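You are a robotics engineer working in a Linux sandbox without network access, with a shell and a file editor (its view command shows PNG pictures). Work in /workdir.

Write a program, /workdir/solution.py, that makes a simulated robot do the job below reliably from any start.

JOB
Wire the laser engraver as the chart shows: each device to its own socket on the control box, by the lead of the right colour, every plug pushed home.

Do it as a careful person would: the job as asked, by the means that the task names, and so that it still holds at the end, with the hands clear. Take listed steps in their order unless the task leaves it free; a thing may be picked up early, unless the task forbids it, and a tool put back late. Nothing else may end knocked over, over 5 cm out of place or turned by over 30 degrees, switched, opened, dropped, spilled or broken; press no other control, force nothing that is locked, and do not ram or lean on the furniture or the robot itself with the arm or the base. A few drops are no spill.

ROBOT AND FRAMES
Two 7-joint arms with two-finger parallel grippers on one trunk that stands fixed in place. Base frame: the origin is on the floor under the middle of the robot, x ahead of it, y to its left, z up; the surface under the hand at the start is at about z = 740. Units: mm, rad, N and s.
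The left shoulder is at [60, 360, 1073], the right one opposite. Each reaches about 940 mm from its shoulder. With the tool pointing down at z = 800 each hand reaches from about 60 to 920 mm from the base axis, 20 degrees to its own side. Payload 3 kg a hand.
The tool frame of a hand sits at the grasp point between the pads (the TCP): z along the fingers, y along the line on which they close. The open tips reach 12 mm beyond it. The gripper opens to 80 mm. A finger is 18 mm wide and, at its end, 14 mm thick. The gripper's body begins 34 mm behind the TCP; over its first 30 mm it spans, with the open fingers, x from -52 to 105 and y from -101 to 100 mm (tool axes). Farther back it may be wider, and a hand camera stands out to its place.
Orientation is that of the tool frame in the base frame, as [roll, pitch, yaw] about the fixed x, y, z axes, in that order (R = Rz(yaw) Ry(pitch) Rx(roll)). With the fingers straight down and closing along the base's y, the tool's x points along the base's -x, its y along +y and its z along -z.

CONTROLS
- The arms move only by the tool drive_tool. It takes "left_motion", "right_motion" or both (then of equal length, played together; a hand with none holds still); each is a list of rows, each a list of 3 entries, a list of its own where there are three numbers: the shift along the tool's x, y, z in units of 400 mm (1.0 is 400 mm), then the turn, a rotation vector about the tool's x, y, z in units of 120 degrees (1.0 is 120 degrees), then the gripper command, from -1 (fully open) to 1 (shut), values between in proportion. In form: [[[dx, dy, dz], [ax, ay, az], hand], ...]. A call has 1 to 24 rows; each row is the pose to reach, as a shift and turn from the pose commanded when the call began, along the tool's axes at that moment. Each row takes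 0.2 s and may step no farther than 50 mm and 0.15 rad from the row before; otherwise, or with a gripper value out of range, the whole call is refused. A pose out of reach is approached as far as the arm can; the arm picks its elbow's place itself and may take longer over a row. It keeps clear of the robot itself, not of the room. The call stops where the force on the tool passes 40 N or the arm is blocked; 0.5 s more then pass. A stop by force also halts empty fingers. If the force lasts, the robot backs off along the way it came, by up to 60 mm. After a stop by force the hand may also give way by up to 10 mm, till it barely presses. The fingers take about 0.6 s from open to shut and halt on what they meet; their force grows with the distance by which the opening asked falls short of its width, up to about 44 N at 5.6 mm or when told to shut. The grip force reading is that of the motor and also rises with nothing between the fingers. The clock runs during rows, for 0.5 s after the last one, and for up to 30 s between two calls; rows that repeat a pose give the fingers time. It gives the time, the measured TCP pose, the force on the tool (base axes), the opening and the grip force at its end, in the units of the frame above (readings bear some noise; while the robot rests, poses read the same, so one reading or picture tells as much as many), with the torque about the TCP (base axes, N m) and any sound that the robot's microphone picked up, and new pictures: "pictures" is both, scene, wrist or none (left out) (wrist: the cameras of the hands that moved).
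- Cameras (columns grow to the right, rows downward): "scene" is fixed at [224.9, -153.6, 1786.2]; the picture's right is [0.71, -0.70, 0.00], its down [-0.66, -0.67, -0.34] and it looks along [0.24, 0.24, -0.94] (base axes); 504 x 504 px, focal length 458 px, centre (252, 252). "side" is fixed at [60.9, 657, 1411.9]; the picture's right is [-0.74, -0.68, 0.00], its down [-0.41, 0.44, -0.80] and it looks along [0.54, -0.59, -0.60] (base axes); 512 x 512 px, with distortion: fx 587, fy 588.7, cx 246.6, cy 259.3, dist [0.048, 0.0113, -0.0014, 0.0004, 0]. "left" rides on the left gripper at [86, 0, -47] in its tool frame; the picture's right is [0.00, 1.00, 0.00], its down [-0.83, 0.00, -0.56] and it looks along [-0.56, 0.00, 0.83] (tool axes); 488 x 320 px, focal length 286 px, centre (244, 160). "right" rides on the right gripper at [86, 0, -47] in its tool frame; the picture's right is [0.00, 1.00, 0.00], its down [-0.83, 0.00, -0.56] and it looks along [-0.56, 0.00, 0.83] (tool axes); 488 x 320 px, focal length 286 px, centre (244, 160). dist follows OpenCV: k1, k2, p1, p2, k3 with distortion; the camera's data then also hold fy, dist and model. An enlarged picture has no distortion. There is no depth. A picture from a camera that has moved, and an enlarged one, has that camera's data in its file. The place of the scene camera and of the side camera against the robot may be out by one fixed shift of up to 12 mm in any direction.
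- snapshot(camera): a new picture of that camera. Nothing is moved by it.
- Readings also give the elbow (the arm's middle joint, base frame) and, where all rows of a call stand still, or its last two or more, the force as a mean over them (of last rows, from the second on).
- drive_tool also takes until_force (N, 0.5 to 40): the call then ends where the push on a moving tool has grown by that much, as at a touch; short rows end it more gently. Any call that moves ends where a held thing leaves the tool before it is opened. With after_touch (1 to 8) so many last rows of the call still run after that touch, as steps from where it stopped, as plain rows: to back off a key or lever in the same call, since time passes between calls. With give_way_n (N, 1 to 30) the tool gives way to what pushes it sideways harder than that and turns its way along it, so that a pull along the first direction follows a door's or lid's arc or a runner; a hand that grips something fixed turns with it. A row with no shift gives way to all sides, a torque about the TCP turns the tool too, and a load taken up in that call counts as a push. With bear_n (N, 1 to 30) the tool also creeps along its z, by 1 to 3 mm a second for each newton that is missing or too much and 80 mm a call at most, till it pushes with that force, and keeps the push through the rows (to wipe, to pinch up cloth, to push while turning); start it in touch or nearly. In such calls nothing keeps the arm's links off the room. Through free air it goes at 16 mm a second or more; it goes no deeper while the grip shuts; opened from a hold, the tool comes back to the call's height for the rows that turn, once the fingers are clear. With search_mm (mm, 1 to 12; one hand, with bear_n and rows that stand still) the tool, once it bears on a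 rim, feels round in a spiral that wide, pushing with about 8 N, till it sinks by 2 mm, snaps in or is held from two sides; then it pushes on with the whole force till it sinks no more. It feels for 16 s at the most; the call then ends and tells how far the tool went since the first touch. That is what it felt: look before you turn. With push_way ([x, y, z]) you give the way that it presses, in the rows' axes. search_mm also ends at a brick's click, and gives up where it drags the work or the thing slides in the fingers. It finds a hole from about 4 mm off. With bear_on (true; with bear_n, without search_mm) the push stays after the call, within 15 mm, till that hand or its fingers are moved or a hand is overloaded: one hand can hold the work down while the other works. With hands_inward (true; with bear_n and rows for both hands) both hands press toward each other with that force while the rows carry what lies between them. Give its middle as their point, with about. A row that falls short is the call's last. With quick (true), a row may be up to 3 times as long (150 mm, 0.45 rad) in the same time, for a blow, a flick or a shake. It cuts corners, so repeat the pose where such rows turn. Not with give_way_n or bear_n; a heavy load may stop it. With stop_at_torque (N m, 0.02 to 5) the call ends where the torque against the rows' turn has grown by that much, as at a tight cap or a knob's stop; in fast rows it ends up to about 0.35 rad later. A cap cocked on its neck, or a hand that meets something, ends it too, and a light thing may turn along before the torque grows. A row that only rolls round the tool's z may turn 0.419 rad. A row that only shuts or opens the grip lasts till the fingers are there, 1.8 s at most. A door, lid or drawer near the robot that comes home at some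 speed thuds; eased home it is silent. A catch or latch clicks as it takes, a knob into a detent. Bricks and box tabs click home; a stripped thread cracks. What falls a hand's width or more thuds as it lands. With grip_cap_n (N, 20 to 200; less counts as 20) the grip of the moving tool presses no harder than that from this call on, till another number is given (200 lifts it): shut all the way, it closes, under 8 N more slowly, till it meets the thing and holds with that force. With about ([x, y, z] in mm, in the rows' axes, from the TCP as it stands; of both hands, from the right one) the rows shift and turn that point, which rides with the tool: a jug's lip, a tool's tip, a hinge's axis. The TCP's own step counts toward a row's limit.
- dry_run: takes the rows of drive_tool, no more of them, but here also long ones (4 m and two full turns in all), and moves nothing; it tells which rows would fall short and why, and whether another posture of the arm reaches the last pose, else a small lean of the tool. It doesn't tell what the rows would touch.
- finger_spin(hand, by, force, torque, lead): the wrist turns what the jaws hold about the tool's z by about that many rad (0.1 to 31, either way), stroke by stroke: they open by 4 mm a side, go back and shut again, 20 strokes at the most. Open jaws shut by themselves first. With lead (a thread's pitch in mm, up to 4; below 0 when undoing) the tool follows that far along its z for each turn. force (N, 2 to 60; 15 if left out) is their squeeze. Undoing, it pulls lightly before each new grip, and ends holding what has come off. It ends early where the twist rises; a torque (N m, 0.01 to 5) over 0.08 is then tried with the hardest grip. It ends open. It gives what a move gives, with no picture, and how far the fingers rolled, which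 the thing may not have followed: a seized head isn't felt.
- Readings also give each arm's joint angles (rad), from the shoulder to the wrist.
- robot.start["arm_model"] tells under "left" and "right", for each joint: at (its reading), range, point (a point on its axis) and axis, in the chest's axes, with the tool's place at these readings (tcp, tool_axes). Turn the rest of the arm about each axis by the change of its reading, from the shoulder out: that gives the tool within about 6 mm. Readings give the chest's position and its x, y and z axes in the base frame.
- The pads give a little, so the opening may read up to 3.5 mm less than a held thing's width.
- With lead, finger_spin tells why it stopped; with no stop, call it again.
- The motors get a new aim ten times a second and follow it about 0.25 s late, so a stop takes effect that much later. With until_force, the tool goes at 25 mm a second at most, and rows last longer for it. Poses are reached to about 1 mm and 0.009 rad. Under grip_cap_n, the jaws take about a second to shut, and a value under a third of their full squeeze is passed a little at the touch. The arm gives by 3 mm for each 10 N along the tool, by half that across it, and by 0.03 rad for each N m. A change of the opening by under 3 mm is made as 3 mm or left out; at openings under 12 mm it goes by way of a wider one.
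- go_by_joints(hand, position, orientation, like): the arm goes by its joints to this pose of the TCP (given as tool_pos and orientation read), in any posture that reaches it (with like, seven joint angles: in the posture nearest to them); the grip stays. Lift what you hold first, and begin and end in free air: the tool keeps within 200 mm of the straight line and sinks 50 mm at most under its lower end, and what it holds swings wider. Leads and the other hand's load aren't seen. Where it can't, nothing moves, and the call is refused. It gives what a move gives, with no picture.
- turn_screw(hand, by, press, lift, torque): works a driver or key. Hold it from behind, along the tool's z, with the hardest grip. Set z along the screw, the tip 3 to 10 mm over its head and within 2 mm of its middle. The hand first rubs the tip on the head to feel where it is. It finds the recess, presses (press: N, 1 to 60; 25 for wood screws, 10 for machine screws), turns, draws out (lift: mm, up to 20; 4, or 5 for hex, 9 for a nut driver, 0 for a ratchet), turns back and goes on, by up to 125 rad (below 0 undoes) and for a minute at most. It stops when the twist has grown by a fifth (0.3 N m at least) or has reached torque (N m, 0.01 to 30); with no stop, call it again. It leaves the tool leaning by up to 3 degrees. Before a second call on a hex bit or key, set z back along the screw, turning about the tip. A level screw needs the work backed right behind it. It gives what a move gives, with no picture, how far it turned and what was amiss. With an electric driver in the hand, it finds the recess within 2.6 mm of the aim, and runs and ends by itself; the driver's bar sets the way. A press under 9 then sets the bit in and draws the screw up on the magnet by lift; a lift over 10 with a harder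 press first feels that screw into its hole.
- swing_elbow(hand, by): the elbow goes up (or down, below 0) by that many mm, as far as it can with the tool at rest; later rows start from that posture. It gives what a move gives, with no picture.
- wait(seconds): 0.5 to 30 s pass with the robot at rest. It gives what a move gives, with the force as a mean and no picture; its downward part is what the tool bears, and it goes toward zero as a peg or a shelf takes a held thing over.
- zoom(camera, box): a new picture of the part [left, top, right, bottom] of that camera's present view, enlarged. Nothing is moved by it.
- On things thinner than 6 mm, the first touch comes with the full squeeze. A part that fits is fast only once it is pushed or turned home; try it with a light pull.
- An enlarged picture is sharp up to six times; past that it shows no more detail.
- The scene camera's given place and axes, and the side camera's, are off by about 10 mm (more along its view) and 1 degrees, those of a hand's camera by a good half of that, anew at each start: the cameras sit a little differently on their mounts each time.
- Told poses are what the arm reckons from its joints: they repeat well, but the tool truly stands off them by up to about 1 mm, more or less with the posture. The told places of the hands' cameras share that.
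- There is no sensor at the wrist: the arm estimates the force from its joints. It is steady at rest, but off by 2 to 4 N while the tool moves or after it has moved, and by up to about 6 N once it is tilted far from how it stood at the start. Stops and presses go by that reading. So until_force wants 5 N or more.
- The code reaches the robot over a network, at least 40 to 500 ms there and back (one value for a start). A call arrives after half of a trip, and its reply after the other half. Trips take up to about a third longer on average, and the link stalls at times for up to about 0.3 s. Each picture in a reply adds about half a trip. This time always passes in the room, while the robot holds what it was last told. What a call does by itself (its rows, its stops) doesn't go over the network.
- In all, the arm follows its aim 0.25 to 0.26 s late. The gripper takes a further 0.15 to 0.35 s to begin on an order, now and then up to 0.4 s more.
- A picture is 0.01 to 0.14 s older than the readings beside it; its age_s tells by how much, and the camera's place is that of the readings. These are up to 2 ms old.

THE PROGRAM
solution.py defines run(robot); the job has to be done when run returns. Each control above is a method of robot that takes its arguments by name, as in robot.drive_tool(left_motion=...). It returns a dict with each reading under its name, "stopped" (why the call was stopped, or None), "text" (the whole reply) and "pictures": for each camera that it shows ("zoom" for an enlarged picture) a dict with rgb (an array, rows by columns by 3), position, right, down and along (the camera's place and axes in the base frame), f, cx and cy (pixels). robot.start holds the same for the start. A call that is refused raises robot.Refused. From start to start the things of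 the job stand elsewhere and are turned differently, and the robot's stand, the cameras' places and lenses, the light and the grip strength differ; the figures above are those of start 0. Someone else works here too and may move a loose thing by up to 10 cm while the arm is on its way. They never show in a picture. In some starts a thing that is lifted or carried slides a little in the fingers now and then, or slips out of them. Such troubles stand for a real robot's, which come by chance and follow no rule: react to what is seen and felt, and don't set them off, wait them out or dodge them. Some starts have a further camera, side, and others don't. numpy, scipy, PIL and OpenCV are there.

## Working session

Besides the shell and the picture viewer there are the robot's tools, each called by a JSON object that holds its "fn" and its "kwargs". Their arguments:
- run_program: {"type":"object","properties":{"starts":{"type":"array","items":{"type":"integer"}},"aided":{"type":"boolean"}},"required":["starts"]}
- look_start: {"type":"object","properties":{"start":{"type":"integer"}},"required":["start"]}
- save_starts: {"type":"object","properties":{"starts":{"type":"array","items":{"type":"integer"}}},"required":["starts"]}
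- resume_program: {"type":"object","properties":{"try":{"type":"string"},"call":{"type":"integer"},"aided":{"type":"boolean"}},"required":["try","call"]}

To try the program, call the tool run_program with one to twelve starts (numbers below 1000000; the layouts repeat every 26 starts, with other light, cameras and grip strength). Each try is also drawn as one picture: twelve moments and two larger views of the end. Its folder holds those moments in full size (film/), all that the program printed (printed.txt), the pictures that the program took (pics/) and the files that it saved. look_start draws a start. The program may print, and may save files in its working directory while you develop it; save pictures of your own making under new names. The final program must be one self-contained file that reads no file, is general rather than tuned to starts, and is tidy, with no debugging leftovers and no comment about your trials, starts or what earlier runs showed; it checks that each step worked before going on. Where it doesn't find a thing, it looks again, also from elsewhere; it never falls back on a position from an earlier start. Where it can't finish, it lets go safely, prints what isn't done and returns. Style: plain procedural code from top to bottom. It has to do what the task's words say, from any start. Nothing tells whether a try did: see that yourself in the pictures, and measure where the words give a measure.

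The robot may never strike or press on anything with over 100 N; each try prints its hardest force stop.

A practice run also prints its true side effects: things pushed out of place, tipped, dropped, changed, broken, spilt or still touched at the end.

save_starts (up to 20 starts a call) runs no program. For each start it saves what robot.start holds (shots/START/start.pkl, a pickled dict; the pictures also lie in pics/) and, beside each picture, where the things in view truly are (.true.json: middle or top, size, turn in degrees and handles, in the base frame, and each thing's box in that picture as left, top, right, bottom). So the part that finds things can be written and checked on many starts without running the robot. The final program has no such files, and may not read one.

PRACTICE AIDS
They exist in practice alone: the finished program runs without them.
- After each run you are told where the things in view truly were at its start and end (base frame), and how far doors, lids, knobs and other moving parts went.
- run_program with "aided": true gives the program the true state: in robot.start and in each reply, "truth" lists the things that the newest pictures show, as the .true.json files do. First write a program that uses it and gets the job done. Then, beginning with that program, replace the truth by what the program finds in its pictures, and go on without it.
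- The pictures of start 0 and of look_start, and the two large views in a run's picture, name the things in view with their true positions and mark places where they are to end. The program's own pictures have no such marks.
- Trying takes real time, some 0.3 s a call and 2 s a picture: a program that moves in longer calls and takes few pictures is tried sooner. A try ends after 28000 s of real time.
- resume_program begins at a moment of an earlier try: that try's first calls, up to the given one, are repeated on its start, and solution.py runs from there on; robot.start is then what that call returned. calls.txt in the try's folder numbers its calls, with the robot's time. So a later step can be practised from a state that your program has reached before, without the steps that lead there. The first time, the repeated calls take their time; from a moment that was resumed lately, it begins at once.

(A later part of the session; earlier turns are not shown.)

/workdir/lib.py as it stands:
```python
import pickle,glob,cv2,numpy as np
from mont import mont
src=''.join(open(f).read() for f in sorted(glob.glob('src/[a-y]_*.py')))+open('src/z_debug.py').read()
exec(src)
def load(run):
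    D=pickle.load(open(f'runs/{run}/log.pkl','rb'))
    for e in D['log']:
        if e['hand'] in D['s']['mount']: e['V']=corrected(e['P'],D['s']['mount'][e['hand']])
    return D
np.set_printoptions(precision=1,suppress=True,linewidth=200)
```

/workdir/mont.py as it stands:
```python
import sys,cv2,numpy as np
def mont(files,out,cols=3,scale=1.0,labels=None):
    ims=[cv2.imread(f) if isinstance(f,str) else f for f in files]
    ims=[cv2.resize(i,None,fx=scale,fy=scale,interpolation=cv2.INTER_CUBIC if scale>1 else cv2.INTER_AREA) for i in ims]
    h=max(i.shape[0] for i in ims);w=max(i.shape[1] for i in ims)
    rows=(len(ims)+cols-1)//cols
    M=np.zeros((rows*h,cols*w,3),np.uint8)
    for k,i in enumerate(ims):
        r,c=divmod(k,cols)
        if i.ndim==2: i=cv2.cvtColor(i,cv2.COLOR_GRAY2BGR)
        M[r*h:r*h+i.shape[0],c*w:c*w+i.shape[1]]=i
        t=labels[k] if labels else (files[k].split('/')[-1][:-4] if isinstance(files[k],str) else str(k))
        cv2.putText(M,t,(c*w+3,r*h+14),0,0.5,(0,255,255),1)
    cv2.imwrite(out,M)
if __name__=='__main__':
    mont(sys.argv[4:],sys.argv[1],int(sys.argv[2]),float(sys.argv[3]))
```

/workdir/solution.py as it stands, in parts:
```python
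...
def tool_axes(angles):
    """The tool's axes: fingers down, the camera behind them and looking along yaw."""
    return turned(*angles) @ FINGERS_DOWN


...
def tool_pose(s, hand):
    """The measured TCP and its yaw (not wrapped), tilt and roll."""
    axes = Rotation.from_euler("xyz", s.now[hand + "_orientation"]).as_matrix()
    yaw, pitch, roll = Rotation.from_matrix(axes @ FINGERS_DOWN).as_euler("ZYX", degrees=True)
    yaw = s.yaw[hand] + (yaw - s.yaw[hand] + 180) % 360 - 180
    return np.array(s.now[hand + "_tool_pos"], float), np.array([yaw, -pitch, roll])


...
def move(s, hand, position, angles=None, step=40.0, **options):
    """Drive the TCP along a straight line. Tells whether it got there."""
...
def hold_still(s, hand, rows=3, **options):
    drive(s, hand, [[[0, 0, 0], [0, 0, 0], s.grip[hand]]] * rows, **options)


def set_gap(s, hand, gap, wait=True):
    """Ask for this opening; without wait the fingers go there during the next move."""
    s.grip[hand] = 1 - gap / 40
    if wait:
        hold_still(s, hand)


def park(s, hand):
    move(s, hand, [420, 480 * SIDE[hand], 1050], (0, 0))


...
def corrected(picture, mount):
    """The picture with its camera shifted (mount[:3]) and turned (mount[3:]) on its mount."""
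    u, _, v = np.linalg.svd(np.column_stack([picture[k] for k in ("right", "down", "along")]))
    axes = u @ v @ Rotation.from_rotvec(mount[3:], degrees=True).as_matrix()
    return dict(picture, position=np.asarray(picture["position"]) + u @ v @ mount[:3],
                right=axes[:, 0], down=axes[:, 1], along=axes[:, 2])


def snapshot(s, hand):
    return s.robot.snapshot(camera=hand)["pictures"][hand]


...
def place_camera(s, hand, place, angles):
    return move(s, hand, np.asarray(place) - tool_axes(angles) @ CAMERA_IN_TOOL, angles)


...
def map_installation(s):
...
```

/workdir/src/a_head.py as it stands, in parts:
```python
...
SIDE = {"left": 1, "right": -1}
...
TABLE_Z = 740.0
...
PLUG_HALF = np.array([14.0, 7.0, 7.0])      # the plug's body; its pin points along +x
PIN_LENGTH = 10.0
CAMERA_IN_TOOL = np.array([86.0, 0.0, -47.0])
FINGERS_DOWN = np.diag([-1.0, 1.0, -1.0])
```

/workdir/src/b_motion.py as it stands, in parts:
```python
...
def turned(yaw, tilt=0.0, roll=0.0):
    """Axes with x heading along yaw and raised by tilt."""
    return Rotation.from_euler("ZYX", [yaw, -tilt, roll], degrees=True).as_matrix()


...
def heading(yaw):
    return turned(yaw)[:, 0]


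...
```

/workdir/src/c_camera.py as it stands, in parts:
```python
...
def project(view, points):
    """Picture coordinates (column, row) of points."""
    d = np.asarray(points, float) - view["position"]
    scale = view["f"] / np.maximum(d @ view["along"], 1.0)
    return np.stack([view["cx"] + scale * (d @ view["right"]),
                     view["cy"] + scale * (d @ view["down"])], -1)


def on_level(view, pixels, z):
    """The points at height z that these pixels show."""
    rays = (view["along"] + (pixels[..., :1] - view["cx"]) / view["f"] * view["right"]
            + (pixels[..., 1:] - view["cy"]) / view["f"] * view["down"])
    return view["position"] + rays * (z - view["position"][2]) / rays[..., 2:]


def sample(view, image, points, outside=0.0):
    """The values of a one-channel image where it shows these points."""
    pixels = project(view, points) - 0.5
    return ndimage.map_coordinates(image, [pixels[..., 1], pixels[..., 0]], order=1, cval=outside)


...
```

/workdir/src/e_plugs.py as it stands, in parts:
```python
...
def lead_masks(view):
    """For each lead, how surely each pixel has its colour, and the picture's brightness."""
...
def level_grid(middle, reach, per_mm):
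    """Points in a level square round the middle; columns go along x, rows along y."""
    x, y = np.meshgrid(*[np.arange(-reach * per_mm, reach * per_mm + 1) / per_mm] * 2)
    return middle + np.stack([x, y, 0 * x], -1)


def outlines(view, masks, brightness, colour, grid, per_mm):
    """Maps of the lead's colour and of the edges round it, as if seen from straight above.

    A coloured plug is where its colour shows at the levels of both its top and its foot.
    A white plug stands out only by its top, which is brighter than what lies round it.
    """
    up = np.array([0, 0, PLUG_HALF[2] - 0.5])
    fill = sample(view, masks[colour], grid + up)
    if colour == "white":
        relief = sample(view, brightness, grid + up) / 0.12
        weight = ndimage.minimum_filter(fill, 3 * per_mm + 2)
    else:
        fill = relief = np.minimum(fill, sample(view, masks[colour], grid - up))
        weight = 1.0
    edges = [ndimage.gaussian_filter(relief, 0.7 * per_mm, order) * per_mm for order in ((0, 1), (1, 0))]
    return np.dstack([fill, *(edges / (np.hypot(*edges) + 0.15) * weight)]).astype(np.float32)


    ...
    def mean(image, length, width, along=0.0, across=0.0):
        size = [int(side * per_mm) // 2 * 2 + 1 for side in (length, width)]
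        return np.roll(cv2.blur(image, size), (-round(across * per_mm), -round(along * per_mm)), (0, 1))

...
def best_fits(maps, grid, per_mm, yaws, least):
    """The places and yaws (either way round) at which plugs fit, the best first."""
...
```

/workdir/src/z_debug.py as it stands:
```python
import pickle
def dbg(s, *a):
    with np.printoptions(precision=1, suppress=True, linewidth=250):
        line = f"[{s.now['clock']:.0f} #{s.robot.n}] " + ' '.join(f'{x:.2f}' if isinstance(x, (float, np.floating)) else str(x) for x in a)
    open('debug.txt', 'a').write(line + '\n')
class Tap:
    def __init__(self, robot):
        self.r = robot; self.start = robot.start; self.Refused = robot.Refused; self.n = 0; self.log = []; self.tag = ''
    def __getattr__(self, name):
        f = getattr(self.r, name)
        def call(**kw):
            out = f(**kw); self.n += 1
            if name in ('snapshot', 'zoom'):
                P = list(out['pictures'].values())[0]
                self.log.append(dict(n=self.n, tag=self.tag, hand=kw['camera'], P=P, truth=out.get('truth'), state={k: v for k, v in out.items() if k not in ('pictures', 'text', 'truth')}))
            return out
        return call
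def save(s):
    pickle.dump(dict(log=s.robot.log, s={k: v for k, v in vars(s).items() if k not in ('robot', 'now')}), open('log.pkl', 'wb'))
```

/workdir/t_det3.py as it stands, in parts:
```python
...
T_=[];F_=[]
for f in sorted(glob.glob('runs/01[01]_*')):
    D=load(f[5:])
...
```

View /workdir/v/a.png

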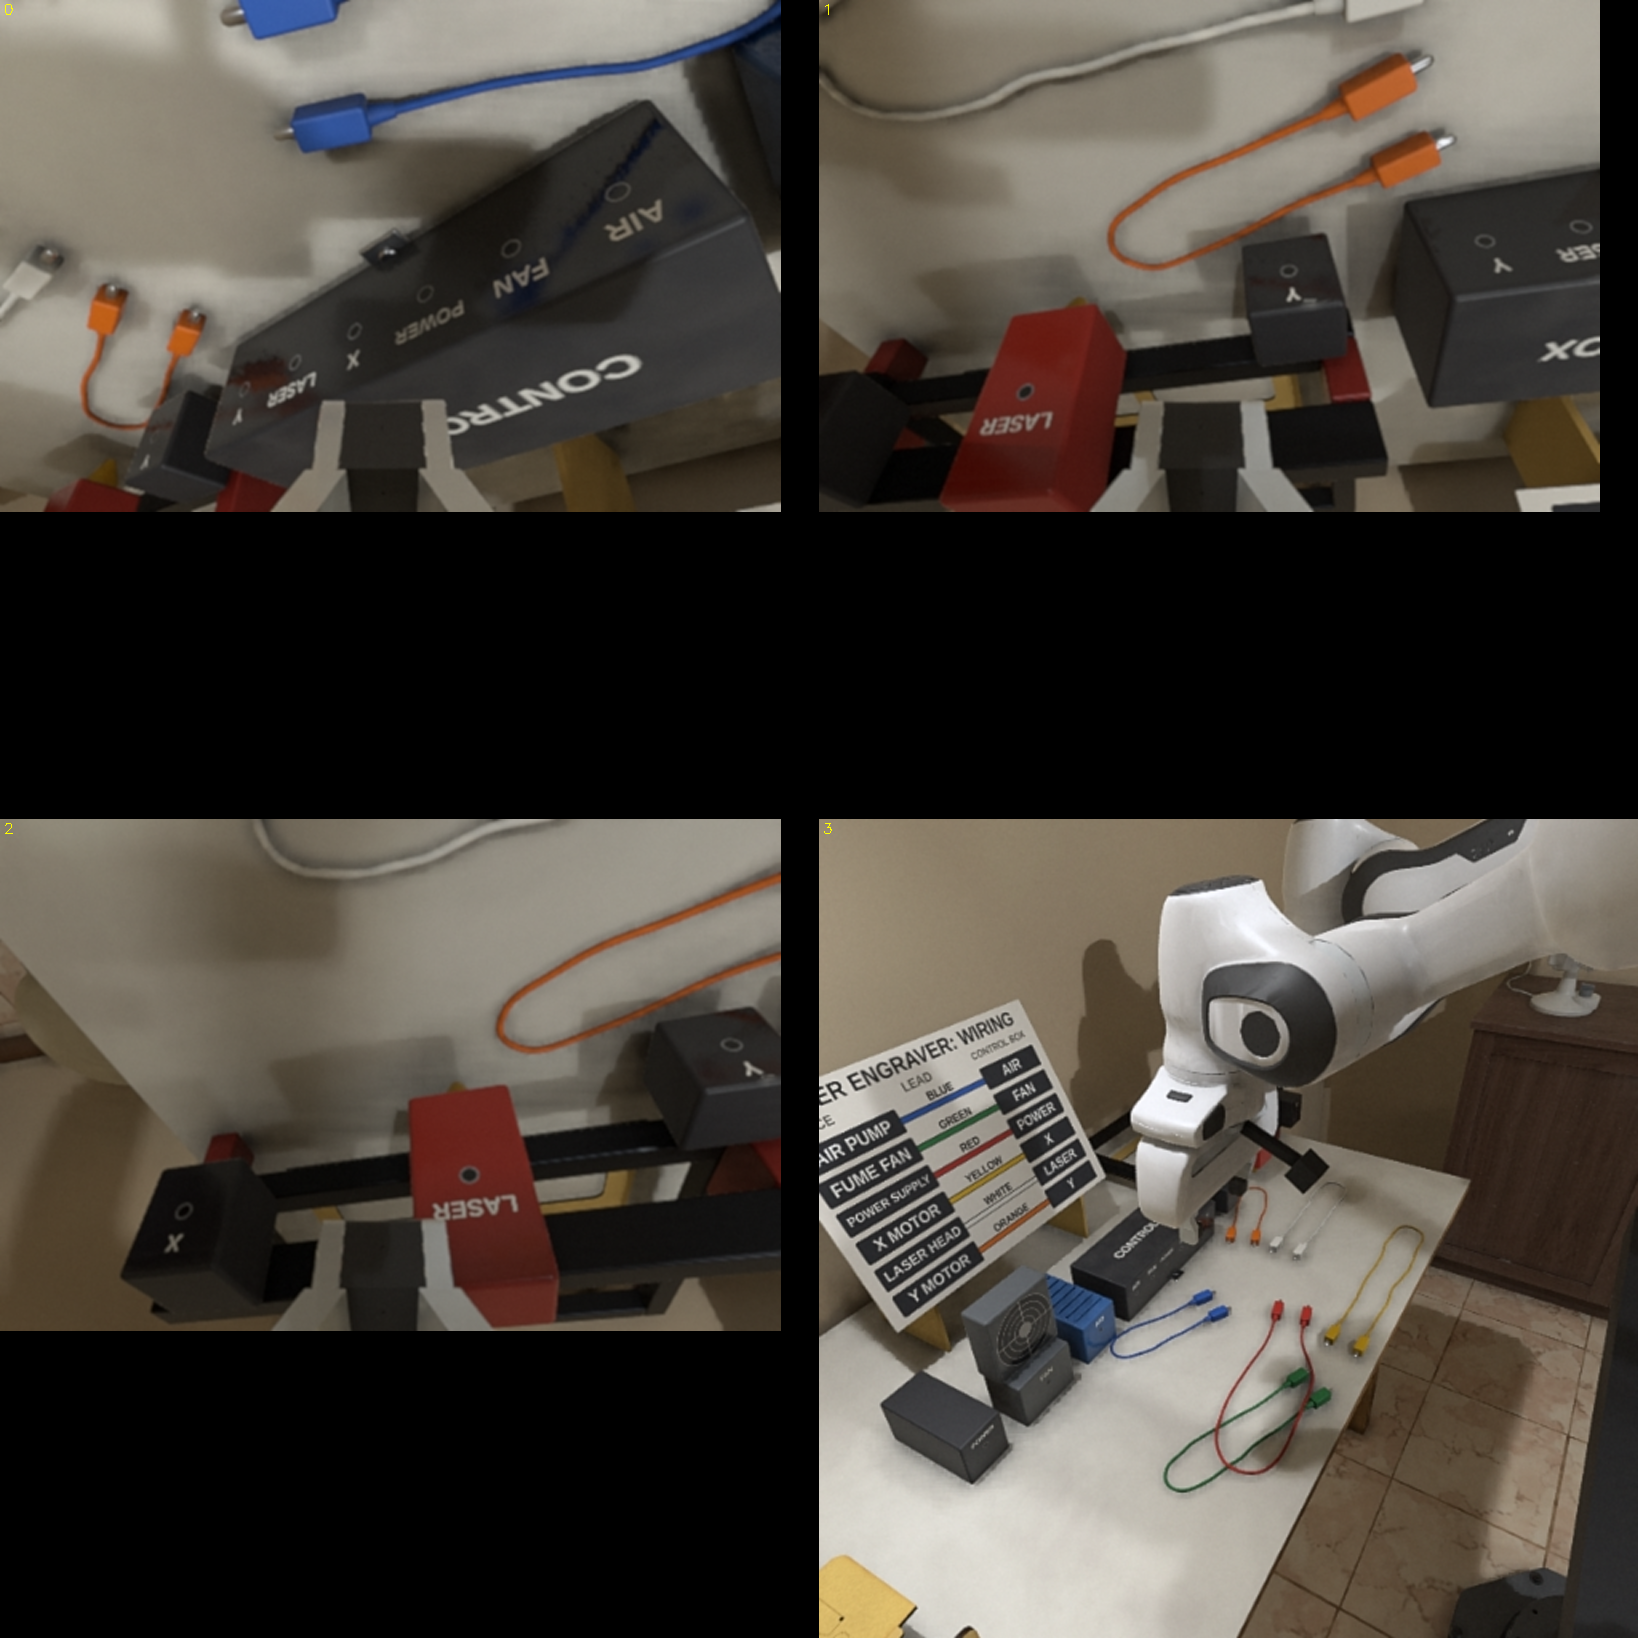

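```bash
cd /workdir && python3 - <<'E'
s=open('src/e_plugs.py').read()
s=s.replace('''        fill = relief = np.minimum(fill, sample(view, masks[colour], grid - up))
        weight = 1.0
''','''        fill = np.minimum(fill, sample(view, masks[colour], grid - up))
        relief, weight = 3 * fill, 1.0
''')
s+='''

def patch(view, image, centre, yaw, along, across, up=0.0):
    """An image's values on a level patch that is given in a plug's own axes."""
    x, y = np.meshgrid(along, across, indexing="ij")
    return sample(view, image, centre + np.stack([x, y, 0 * x + up], -1) @ turned(yaw).T)


def tail_strength(view, image, centre, yaw):
    """How clearly a cord leaves the plug against this heading."""
    behind = patch(view, image, centre, yaw, -np.arange(22, 38), np.arange(-11, 12), -1)
    return np.median((behind[:, 4:-4] - np.maximum(behind[:, :-8], behind[:, 8:])).max(1))


def find_plugs(s, view, middle, reach, per_mm=1):
    """The loose plugs that the picture shows round this point of the table."""
    masks, brightness = lead_masks(view)
    grid = level_grid(np.array([*middle[:2], TABLE_Z + PLUG_HALF[2]]), reach, per_mm)
    seated = [socket.place - [PLUG_HALF[0], 0, 0] for socket in s.sockets if socket.filled]
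    seated = on_level(view, project(view, np.reshape(seated, (-1, 3))), grid[0, 0, 2])
    plugs = []
    for colour in dict.fromkeys(socket.colour for socket in s.sockets if not socket.filled):
        maps = outlines(view, masks, brightness, colour, grid, per_mm)
        image = brightness if colour == "white" else masks[colour]
        for score, centre, yaw in best_fits(maps, grid, per_mm, np.arange(0, 180, 10 / per_mm), 0.2):
            tail, yaw = max((tail_strength(view, image, centre, way), way) for way in (yaw, yaw - 180))
            pin = patch(view, brightness, centre, yaw, np.arange(17, 25), np.arange(-3, 4))
            top = patch(view, masks[colour], centre, yaw, np.arange(-12, 13), np.arange(-4, 5), 7)
            if colour == "white" and (score < 0.42 or tail < 0.07 or np.ptp(pin) < 0.25):
                continue
            if (6 < s.front - centre[0] < 380
                    and all(np.linalg.norm(centre - place) > 16 for place in seated)):
                plugs.append(SimpleNamespace(colour=colour, centre=centre, yaw=yaw, score=score,
                                             covered=top.mean() < 0.88))
                plugs[-1].info = (tail, np.ptp(pin), top.mean())  #DBG
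    return plugs
'''
open('src/e_plugs.py','w').write(s)
E
cat > t_det4.py <<'E'
from lib import *
stat={}
ims=[];lab=[]
def draw(V,plugs,k=1.0):
    im=cv2.resize(V['rgb'][...,::-1],None,fx=k,fy=k)
    for p in plugs:
        c=np.array([[14,7,7],[14,-7,7],[-14,-7,7],[-14,7,7]])@turned(p.yaw).T+p.centre
        cv2.polylines(im,[(project(V,c)*k).astype(np.int32)],True,(255,0,255) if p.covered else (0,0,0),1)
        a=(project(V,p.centre+np.array([[14,0,7],[30,0,7]])@turned(p.yaw).T)*k).astype(np.int32)
        cv2.polylines(im,[a],False,(255,255,0),1)
        cv2.putText(im,f'{p.colour[0]}{p.score:.2f}',tuple(int(v) for v in a[0]+[0,-8]),0,0.35,(255,255,255),1)
    return im
if __name__=='__main__':
  for f in sorted(glob.glob('runs/01[01]_*')):
    D=load(f[5:]); s=SimpleNamespace(**D['s'])
    for e in D['log']:
        if e['tag']!='survey': continue
        V=e['V']
        plugs=find_plugs(s,V,on_level(V,np.array([244.,140]),747.),260)
        for p in plugs:
            T=[np.array(t['centre']) for t in e['truth'] or [] if t['name']==p.colour+' plug']
            d=[np.linalg.norm(p.centre-t) for t in T]
            ok=bool(len(d) and min(d)<6)
            stat.setdefault((p.colour,ok),[]).append([p.score,min(d) if ok else 0,*p.info,abs(abs(p.yaw)-90), np.sign(p.yaw)])
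        if f[-2:] in('t1','t2','t4','19') and len([l for l in lab if l.startswith(f[14:]+':')])<4: ims.append(draw(V,plugs));lab.append(f"{f[14:]}:{e['n']}")
  np.set_printoptions(precision=2)
  for k in sorted(stat,key=str):
    print(k,len(stat[k])); print(np.percentile(stat[k],[0,10,50,100],axis=0))
  mont(ims,'v/a.png',4,1,lab)
E
python3 t_det4.py
```

```text
('blue', False) 4
[[ 0.27  0.    1.    0.01  0.8  10.   -1.  ]
 [ 0.29  0.    1.    0.01  0.8  10.   -1.  ]
 [ 0.4   0.    1.    0.85  0.82 20.   -1.  ]
 [ 0.53  0.    1.    2.23  0.89 40.   -1.  ]]
('blue', True) 61
[[ 0.27  0.37  0.    0.03  0.89  0.   -1.  ]
 [ 0.48  0.73  0.54  0.53  0.97  0.   -1.  ]
 [ 0.66  1.65  1.    0.75  1.   20.   -1.  ]
 [ 0.82  5.96  1.    2.24  1.   30.    1.  ]]
('green', False) 2
[[0.24 0.   0.   0.1  0.79 0.   1.  ]
 [0.25 0.   0.   0.12 0.81 0.   1.  ]
 [0.29 0.   0.   0.2  0.86 0.   1.  ]
 [0.34 0.   0.   0.3  0.93 0.   1.  ]]
('green', True) 35
[[ 0.23  0.63  0.    0.17  0.86  0.   -1.  ]
 [ 0.37  0.76  0.    0.53  0.96 10.   -1.  ]
 [ 0.63  1.96  1.    0.88  1.   20.   -1.  ]
 [ 0.74  5.01  1.    1.62  1.   30.    1.  ]]
('orange', False) 55
[[ 0.2   0.    0.    0.02  0.47  0.    1.  ]
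 [ 0.34  0.    0.72  0.55  0.83 10.    1.  ]
 [ 0.62  0.    1.    0.84  1.   20.    1.  ]
 [ 0.74  0.    1.    1.97  1.   40.    1.  ]]
('red', False) 1
[[ 0.56  0.    1.    1.19  1.   10.   -1.  ]
 [ 0.56  0.    1.    1.19  1.   10.   -1.  ]
 [ 0.56  0.    1.    1.19  1.   10.   -1.  ]
 [ 0.56  0.    1.    1.19  1.   10.   -1.  ]]
('red', True) 66
[[ 0.3   0.19  0.    0.    0.76  0.   -1.  ]
 [ 0.5   0.68  1.    0.48  0.99  0.   -1.  ]
 [ 0.64  1.64  1.    0.71  1.   10.   -1.  ]
 [ 0.8   4.9   1.    1.54  1.   30.    1.  ]]
('white', False) 4
[[ 0.45  0.    0.1   0.51  1.    0.   -1.  ]
 [ 0.45  0.    0.12  0.55  1.    6.   -1.  ]
 [ 0.46  0.    0.22  0.69  1.   20.    0.  ]
 [ 0.5   0.    0.33  0.9   1.   20.    1.  ]]
('white', True) 68
[[ 0.43  0.24  0.09  0.4   0.97  0.    1.  ]
 [ 0.65  0.61  0.17  0.55  1.    0.    1.  ]
 [ 0.75  1.52  0.29  0.75  1.   10.    1.  ]
 [ 0.86  3.95  0.52  1.4   1.   30.    1.  ]]
('yellow', True) 37
[[ 0.24  0.38  0.    0.34  0.91  0.    1.  ]
 [ 0.36  0.89  0.    0.45  0.97  0.    1.  ]
 [ 0.64  1.7   1.    1.02  1.   10.    1.  ]
 [ 0.73  5.27  1.    1.96  1.   50.    1.  ]]
```

View /workdir/v/a.png

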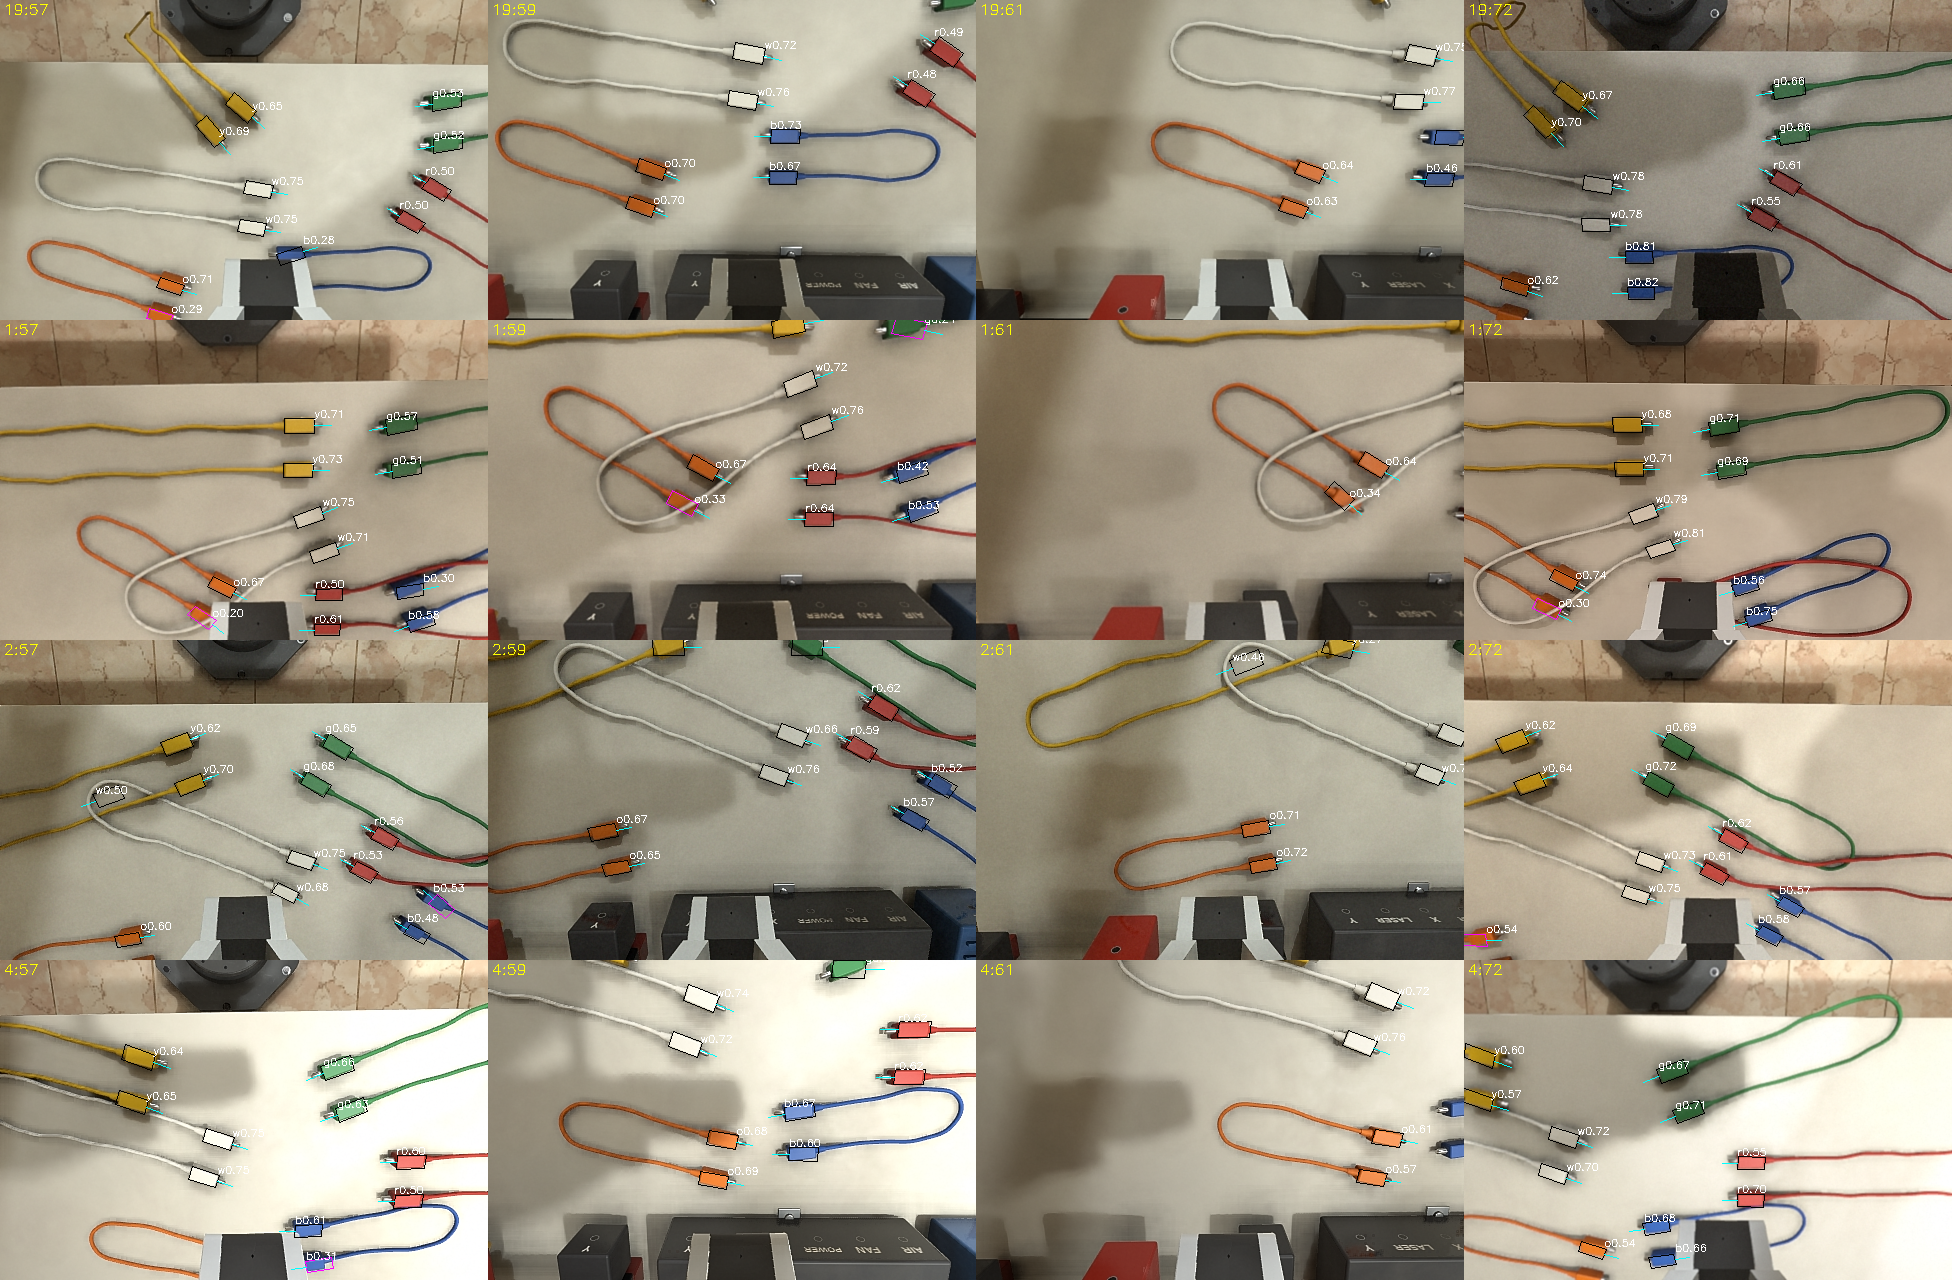

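```bash
cd /workdir && python3 - <<'E'
s=open('src/e_plugs.py').read()
s=s.replace('''            if (6 < s.front - centre[0] < 380
''','''            if (6 < s.front - centre[0] < 380 and in_full_view(view, centre)
''')
s=s.replace('''def find_plugs(''','''def in_full_view(view, point):
    """Whether a plug here is clear of the picture's borders and of the fingers."""
    column, row = (project(view, point) - [view["cx"], view["cy"]]) / view["f"]
    return abs(column) < 0.76 and -0.5 < row < (0.26 if abs(column) < 0.3 else 0.48)


def find_plugs(''')
s+='''

def survey(s, hand):
    """Look over the table till all of this hand's loose plugs are found. Gives all plugs seen."""
    wanted = [socket.colour for socket in s.sockets if not socket.filled]
    mine = [socket.colour for socket in s.sockets if not socket.filled and socket.hand == hand]
    seen, plugs = [], []
    for before, aside in ((160, 60), (280, 60), (150, 250), (270, 250), (210, -90),
                          (150, 430), (270, 430), (330, 150), (115, 130)):
        place_camera(s, hand, [s.front - before, s.box[1] + SIDE[hand] * aside, 1030], (0, -22))
        s.robot.tag = 'survey'  #DBG
        view = corrected(snapshot(s, hand), s.mount[hand])
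        seen += find_plugs(s, view, view["position"] + [50, 0, 0], 250)
        plugs = []
        for plug in sorted(seen, key=lambda plug: -plug.score):
            like = [other for other in plugs if other.colour == plug.colour]
            if len(like) < wanted.count(plug.colour) and all(apart(plug, other) > 18 for other in like):
                plugs.append(plug)
        if sum(plug.colour in mine and plug.score > 0.5 for plug in plugs) == len(mine):
            break
    dbg(s, 'survey', hand, *[show(s, p) for p in plugs])  #DBG
    return plugs


def apart(plug, other):
    return np.linalg.norm(plug.centre - other.centre)


'''
open('src/e_plugs.py','w').write(s)
s=open('src/a_head.py').read()
s=s.replace('''CAMERA_IN_TOOL =''','''GRIP_BEHIND = 10.0                           # the TCP against the middle of the gripped plug
GRIP_ABOVE = 10.5
CAMERA_IN_TOOL =''')
open('src/a_head.py','w').write(s)
s=open('src/z_debug.py').read()
s+='''def show(s, p):
    return f"{p.colour}({s.front - p.centre[0]:.0f},{p.centre[1] - s.box[1]:.0f},{p.yaw:.0f}d,{p.score:.2f}{',cov' if p.covered else ''})"
'''
open('src/z_debug.py','w').write(s)
E
cat > src/f_plan.py <<'E'
# ---------------------------------------------------------------- planning

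def hand_points(angles, gap):
    """Points all over the gripper's lower parts, as seen from the TCP."""
    edge = gap / 2
    blocks = (((-9, 9, 5), (edge, edge + 15, 4), (-4, 12, 4)),         # a fingertip
              ((-10, 10, 3), (edge, edge + 25, 4), (-34, -16, 3)),     # a finger's root
              ((-22, 22, 3), (0, 101, 9), (-80, -35, 3)),              # the body
              ((-52, -28, 3), (0, 12, 2), (-83, -47, 2)),              # the block opposite the camera
              ((70, 104, 4), (0, 16, 3), (-85, -49, 2)))               # the camera
    half = np.vstack([np.stack(np.meshgrid(*(np.linspace(*span) for span in block)), -1).reshape(-1, 3)
                      for block in blocks])
    return np.vstack([half, half * [1, -1, 1]]) @ tool_axes(angles).T


def room(s, points, plugs):
    """The least distance of these points from the devices, the seated plugs and the given plugs."""
    tops = TABLE_Z + np.where(abs(points[:, 1] - s.box[1]) < 235, 73, 180)
    least = np.maximum(s.front - points[:, 0], points[:, 2] - tops).min()
    bodies = [(plug.centre, plug.yaw) for plug in plugs]
    bodies += [(socket.place - [PLUG_HALF[0], 0, 0], 0) for socket in s.sockets if socket.filled]
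    for centre, yaw in bodies:
        local = abs((points - centre) @ turned(yaw))
        for half in (PLUG_HALF, [PLUG_HALF[0] + PIN_LENGTH, 3, 3]):
            least = min(least, np.linalg.norm(np.maximum(local - half, 0), axis=1).min())
    return least


def plan_grip(s, hand, plug, others):
    """The roomiest way to take this plug from above by its sides, or None."""
    yaw = (plug.yaw + 70 * SIDE[hand] + 180) % 360 - 180 - 70 * SIDE[hand]
    position = plug.centre - GRIP_BEHIND * heading(yaw) + [0, 0, GRIP_ABOVE]
    for tilt, gap in ((16, 28), (16, 22), (24, 28), (24, 22)):
        if room(s, position + hand_points((yaw, tilt), gap), others) > 3:
            return SimpleNamespace(position=position, angles=(yaw, tilt), gap=gap)
    return None


def plan_push(s, hand, plug, others):
    """A short push with shut fingers that brings this plug to where it can be taken, or None."""
    angles = (0, 24)
    points = hand_points(angles, 0)
    body = np.outer(np.arange(-21, 22, 7), heading(plug.yaw))
    for length in (20, 35, 50, 65, 80, 100, 120):
        for way in map(heading, (180, 150, -150, 120, -120, 90, -90, 45, -45, 0)):
            goal = plug.centre + length * way
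            starts = [plug.centre - lead * way + [0, 0, 12] for lead in range(12, 46, 2)]
            clear = [start for start in starts if room(s, start + points, others + [plug]) > 2.5]
            moved = [SimpleNamespace(centre=goal + [10, 0, 0], yaw=yaw) for yaw in (plug.yaw, 90)]
            if not clear or s.front - goal[0] > 290 or not all(plan_grip(s, hand, m, others) for m in moved):
                continue
            start = clear[min(1, len(clear) - 1)]
            slack = np.linalg.norm(start - clear[0]) + 3
            steps = np.arange(5, length + slack, 5)[:, None] * way
            if all(room(s, start + step + points, others) > 1
                   and room(s, plug.centre + step + body, others) > 7 for step in steps):
                return SimpleNamespace(position=start, angles=angles, gap=0,
                                       end=start + (length + slack) * way)
    return None


def choose(s, hand, plugs):
    """The next plug to deal with and how: leads near the devices first, covered plugs last."""
    colours = [socket.colour for socket in s.sockets if socket.hand == hand]
    mine = sorted((plug for plug in plugs if plug.colour in colours), key=lambda plug: -plug.centre[0])
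    for patience in range(6):
        for colour in dict.fromkeys(plug.colour for plug in mine):
            for planner in (plan_grip, plan_push):
                for plug in mine:
                    misses = sum(how is planner and apart(plug, old) < 12 for old, how in s.misses)
                    if plug.colour == colour and misses + plug.covered <= patience:
                        plan = planner(s, hand, plug, [other for other in plugs if other is not plug])
                        if plan:
                            return plug, planner, plan
    return None


E
cat > src/g_hands.py <<'E'
# ---------------------------------------------------------------- handling plugs

def approach(s, hand, plug, planner, plan):
    """Hover over the plug, look at it anew and go down to it. Gives the plan as it then is."""
    set_gap(s, hand, plan.gap, wait=False)
    if not move(s, hand, [*plan.position[:2], 900], plan.angles):
        return None
    s.robot.tag = 'hover'  #DBG
    near = find_plugs(s, corrected(snapshot(s, hand), s.mount[hand]), plug.centre, 70, per_mm=2)
    dbg(s, 'hover', *[show(s, p) for p in near])  #DBG
    again = [other for other in near if other.colour == plug.colour and apart(plug, other) < 12]
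    if not again:
        return None
    found = again[0]
    found.yaw = plug.yaw + (found.yaw - plug.yaw + 90) % 180 - 90
    plan = planner(s, hand, found, [other for other in near if other is not found])
    if plan is None:
        return None
    set_gap(s, hand, plan.gap, wait=False)
    if (move(s, hand, plan.position + [0, 0, 45], plan.angles, step=25)
            and move(s, hand, plan.position, step=10, until_force=10)):
        return plan
    return None


def holding(s, hand):
    return 10 < s.now[hand + "_finger_gap"] < 15


def let_go(s, hand):
    """Open the fingers a little and draw them up and back."""
    set_gap(s, hand, 24)
    here, (yaw, _, _) = tool_pose(s, hand)
    move(s, hand, here - 15 * heading(yaw) + [0, 0, 50], step=20)


def carry(s, hand, socket):
    """Take the held plug to just before the socket, turning it well clear of the devices."""
    here, (yaw, tilt, _) = tool_pose(s, hand)
    before = socket.place + [-PLUG_HALF[0] - PIN_LENGTH - GRIP_BEHIND - 7, 0, GRIP_ABOVE]
    clear = min(here[0], s.front - 120)
    way = (([here[0], here[1], here[2] + 25], yaw),
           ([clear, here[1] + 0.2 * (before[1] - here[1]), here[2] + 55], yaw),
           ([s.front - 120, before[1], before[2] + 25], 0),
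           (before + [0, 0, 20], 0), (before, 0))
    for place, turn in way:
        if not (move(s, hand, place, (turn, tilt), until_force=15) and holding(s, hand)):
            dbg(s, 'carry failed', s.now[hand + '_finger_gap'], s.now[hand + '_ft_force'])  #DBG
            return False
    return True


def insert(s, hand, socket):
    """Feel the pin into the socket and push till the plug snaps home."""
    start, angles = tool_pose(s, hand)
    for search in (5, 10):
        hold_still(s, hand, bear_n=30, search_mm=search, push_way=tool_axes(angles)[0].tolist())
        here, _ = tool_pose(s, hand)
        dbg(s, 'insert', socket.name, s.now.get('heard'), here - start, s.now[hand + '_ft_force'], s.now[hand + '_finger_gap'], s.now['stopped'], [v for k, v in s.now.items() if 'first touch' in k])  #DBG
        if "snap" in (s.now.get("heard") or ""):
            return True
        move(s, hand, start, angles, step=10)
        if not holding(s, hand):
            break
    return False


def put_down(s, hand):
    """Lay the held plug on the table, clear of the devices."""
    here, _ = tool_pose(s, hand)
    if s.now[hand + "_finger_gap"] > 2:
        place = [min(here[0], s.front - 110), here[1], TABLE_Z + PLUG_HALF[2] + GRIP_ABOVE + 1]
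        move(s, hand, [*place[:2], here[2]], until_force=15)
        move(s, hand, place, step=10, until_force=8)
    let_go(s, hand)


def plug_in(s, hand, plug):
    """Grip the plug between the lowered fingers and bring it home, in the device first."""
    socket = [socket for socket in s.sockets if socket.colour == plug.colour and not socket.filled][-1]
    set_gap(s, hand, 0)
    dbg(s, 'gripped', s.now[hand + '_finger_gap'])  #DBG
    if not holding(s, hand):
        let_go(s, hand)
    elif carry(s, hand, socket) and insert(s, hand, socket):
        socket.filled = True
        let_go(s, hand)
    else:
        put_down(s, hand)
    return socket.filled


def wire_side(s, hand):
    for _ in range(24):
        if all(socket.filled for socket in s.sockets if socket.hand == hand):
            break
        set_gap(s, hand, 0, wait=False)
        choice = choose(s, hand, survey(s, hand))
        if choice is None:
            break
        plug, planner, plan = choice
        dbg(s, 'choice', show(s, plug), planner.__name__, plan.angles, plan.gap, plan.position - plug.centre, getattr(plan, 'end', plan.position) - plan.position)  #DBG
        s.misses.append((plug, planner))
        plan = approach(s, hand, plug, planner, plan)
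        if plan and planner is plan_grip:
            plug_in(s, hand, plug)
        elif plan:
            move(s, hand, plan.end, step=10, until_force=12)
        here, _ = tool_pose(s, hand)
        move(s, hand, [here[0] - 10, here[1], max(here[2], 920)])
        save(s)  #DBG
    park(s, hand)


def run(robot):
    robot = Tap(robot)  #DBG
    s = SimpleNamespace(robot=robot, now=robot.start, yaw={"left": 0.0, "right": 0.0},
                        grip={"left": -1.0, "right": -1.0}, mount={}, sockets=[], misses=[])
    if not map_installation(s):
        print("Not done: the sockets were not found, so no lead is plugged in.")
        return
    park(s, "right")
    for hand in SIDE:
        wire_side(s, hand)
    missing = [socket.name for socket in s.sockets if not socket.filled]
    print("Not done: no plug in " + ", ".join(missing) if missing else "All twelve plugs are home.")
E
sed -i "s/if k not in ('robot', 'now')/if k not in ('robot', 'now', 'misses')/" src/z_debug.py
cat > build.sh <<'E'
cd /workdir && cat src/[a-y]_*.py src/z_debug.py > solution.py && python3 -m py_compile solution.py && wc -l solution.py
E
sh build.sh; cat > t_plan.py <<'E'
from lib import *
import time
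for f in sorted(glob.glob('runs/01[01]_*')):
    D=load(f[5:]); s=SimpleNamespace(**D['s']); s.misses=[]
    for hand in ('left','right'):
        seen=[]
        for e in D['log']:
            if e['tag']=='survey' and e['hand']==hand:
                seen+=find_plugs(s,e['V'],e['V']['position']+[50,0,0],250)
        plugs=[]
        for plug in sorted(seen, key=lambda plug: -plug.score):
            like = [other for other in plugs if other.colour == plug.colour]
            if len(like) < 2 and all(apart(plug, other) > 18 for other in like): plugs.append(plug)
        t=time.time(); c=choose(s,hand,plugs)
        print(f[14:],hand,len(plugs),*[show(s,p) for p in sorted(plugs,key=lambda p:-p.centre[0]) if p.colour in (('blue',) if hand=='left' else ('orange',))],'->',show(s,c[0]),c[1].__name__,c[2].angles,c[2].gap,getattr(c[2],'end',c[2].position)-c[2].position,round(time.time()-t,1))
E
python3 t_plan.py
```

```text
662 solution.py
19 left 12 blue(92,-16,-90d,0.75) blue(134,-16,-90d,0.72) -> blue(134,-16,-90d,0.72) plan_grip (np.float64(-90.0), 16) 28 [0. 0. 0.] 0.0
19 right 12 orange(58,-159,70d,0.69) orange(98,-146,70d,0.72) -> orange(98,-146,70d,0.72) plan_grip (np.float64(70.0), 24) 28 [0. 0. 0.] 0.0
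0 left 10 blue(64,11,-80d,0.69) blue(105,3,-80d,0.70) -> blue(105,3,-80d,0.70) plan_grip (np.float64(-80.0), 16) 28 [0. 0. 0.] 0.0
0 right 12 orange(23,-211,60d,0.67) orange(61,-192,70d,0.70) -> orange(61,-192,70d,0.70) plan_push (0, 24) 0 [-60.6 -35.    0. ] 1.9
1 left 12 blue(84,124,-70d,0.74) blue(123,108,-70d,0.69) -> red(118,24,-90d,0.77) plan_grip (np.float64(-90.0), 16) 28 [0. 0. 0.] 0.0
1 right 12 orange(92,-111,60d,0.34,cov) orange(127,-90,60d,0.68) -> orange(127,-90,60d,0.68) plan_grip (np.float64(60.0), 16) 28 [0. 0. 0.] 0.0
2 left 10 blue(87,131,-120d,0.74) blue(124,152,-120d,0.72) -> blue(124,152,-120d,0.72) plan_grip (np.float64(-120.0), 16) 28 [0. 0. 0.] 0.0
2 right 12 orange(38,-180,100d,0.72) orange(79,-189,100d,0.73) -> orange(79,-189,100d,0.73) plan_push (0, 24) 0 [-52.5  90.9   0. ] 2.2
3 left 12 blue(67,29,-120d,0.71) blue(104,48,-120d,0.73) -> blue(67,29,-120d,0.71) plan_push (0, 24) 0 [-73.6 -42.5   0. ] 0.7
3 right 12 orange(28,-128,110d,0.60) orange(68,-142,110d,0.64) -> orange(68,-142,110d,0.64) plan_push (0, 24) 0 [-62.5 108.3   0. ] 1.8
4 left 10 blue(76,10,-80d,0.70) blue(118,4,-80d,0.71) -> blue(118,4,-80d,0.71) plan_grip (np.float64(-80.0), 16) 28 [0. 0. 0.] 0.0
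4 right 12 orange(47,-79,80d,0.71) orange(88,-69,80d,0.68) -> orange(88,-69,80d,0.68) plan_push (0, 24) 0 [-35.  -60.6   0. ] 2.2
5 left 10 blue(67,76,-70d,0.70) blue(106,62,-70d,0.70) -> blue(106,62,-70d,0.70) plan_grip (np.float64(-70.0), 16) 28 [0. 0. 0.] 0.0
5 right 12 orange(36,-117,100d,0.66) orange(78,-127,100d,0.66) -> orange(78,-127,100d,0.66) plan_push (0, 24) 0 [-51.5 -89.2   0. ] 2.9
```

{"fn": "run_program", "kwargs": {"starts": [0,19], "aided": true}}

```text
start 0: the program ran to its end; ended at 902 s after 530 calls; force stops 0; side effects: none; picture: runs/012_start0/film.png
truly, at the start (base frame, mm): blue lead middle [513.0, 109.0, 743.0]; blue plug middle [552.0, 19.0, 747.0], turned -91.0 degrees; blue plug middle [511.0, 11.0, 747.0], turned -83.0 degrees; green lead middle [304.0, 216.0, 742.0]; green plug middle [352.0, 97.0, 747.0], turned -147.0 degrees; green plug middle [310.0, 88.0, 747.0], turned -166.0 degrees; red lead middle [380.0, 190.0, 742.0]; red plug middle [427.0, 36.0, 747.0], turned -93.0 degrees; red plug middle [386.0, 29.0, 747.0], turned -133.0 degrees; yellow lead middle [388.0, -283.0, 742.0]; yellow plug middle [367.0, -111.0, 747.0], turned -115.0 degrees; yellow plug middle [326.0, -121.0, 747.0], turned -107.0 degrees; white lead middle [440.0, -218.0, 742.0]; white plug middle [448.0, -85.0, 747.0], turned -118.0 degrees; white plug middle [406.0, -89.0, 747.0], turned -92.0 degrees; orange lead middle [528.0, -277.0, 743.0]
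truly, at the end (base frame, mm): blue lead middle [511.0, 215.0, 753.0]; blue plug middle [513.0, 122.0, 747.0], turned -27.0 degrees; blue plug middle [600.0, 195.0, 781.0], turned -5.0 degrees; green lead middle [489.0, 186.0, 760.0]; green plug middle [600.0, 300.0, 780.0], turned 95.0 degrees; green plug middle [600.0, 70.0, 781.0], turned 16.0 degrees; red lead middle [477.0, 217.0, 758.0]; red plug middle [600.0, 405.0, 780.0], turned 112.0 degrees; red plug middle [600.0, 30.0, 781.0], turned 7.0 degrees; yellow lead middle [399.0, -316.0, 761.0]; yellow plug middle [601.0, -435.0, 830.0], turned -83.0 degrees; yellow plug middle [394.0, -61.0, 747.0], turned 46.0 degrees; white lead middle [492.0, -182.0, 775.0]; white plug middle [600.0, -305.0, 830.0], turned -134.0 degrees; white plug middle [600.0, -50.0, 781.0], turned -164.0 degrees; orange lead middle [528.0, -277.0, 743.0]
Not done: no plug in AIR on the control box, Y on the control box, Y on the device, X on the control box

start 19: the program ran to its end; ended at 747 s after 322 calls; force stops 0; side effects: none; picture: runs/012_start19/film.png
truly, at the start (base frame, mm): blue lead middle [552.0, 191.0, 743.0]; blue plug middle [573.0, 95.0, 747.0], turned -102.0 degrees; blue plug middle [531.0, 95.0, 747.0], turned -94.0 degrees; green lead middle [368.0, 365.0, 743.0]; green plug middle [407.0, 243.0, 747.0], turned -118.0 degrees; green plug middle [365.0, 237.0, 747.0], turned -118.0 degrees; red lead middle [549.0, 368.0, 742.0]; red plug middle [489.0, 219.0, 747.0], turned -132.0 degrees; red plug middle [453.0, 239.0, 747.0], turned -170.0 degrees; yellow lead middle [294.0, -70.0, 668.0]; yellow plug middle [395.0, 12.0, 748.0], turned -139.0 degrees; yellow plug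 middle [372.0, 42.0, 748.0], turned -128.0 degrees; white lead middle [460.0, -75.0, 742.0]; white plug middle [497.0, 53.0, 747.0], turned -130.0 degrees; white plug middle [455.0, 58.0, 747.0], turned -105.0 degrees; orange lead middle [555.0, -133.0, 743.0]
truly, at the end (base frame, mm): blue lead middle [567.0, 254.0, 763.0]; blue plug middle [651.0, 210.0, 781.0], turned -10.0 degrees; blue plug middle [651.0, 295.0, 780.0], turned -10.0 degrees; green lead middle [540.0, 286.0, 761.0]; green plug middle [651.0, 400.0, 780.0], turned -73.0 degrees; green plug middle [651.0, 170.0, 780.0], turned -70.0 degrees; red lead middle [529.0, 314.0, 755.0]; red plug middle [651.0, 505.0, 780.0], turned 174.0 degrees; red plug middle [651.0, 130.0, 780.0], turned -64.0 degrees; yellow lead middle [527.0, -125.0, 771.0]; yellow plug middle [650.0, -335.0, 830.0], turned -93.0 degrees; yellow plug middle [650.0, 90.0, 781.0], turned -170.0 degrees; white lead middle [542.0, -82.0, 774.0]; white plug middle [650.0, -205.0, 830.0], turned -116.0 degrees; white plug middle [651.0, 50.0, 780.0], turned -129.0 degrees; orange lead middle [559.0, -95.0, 753.0]
Not done: no plug in Y on the control box
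```

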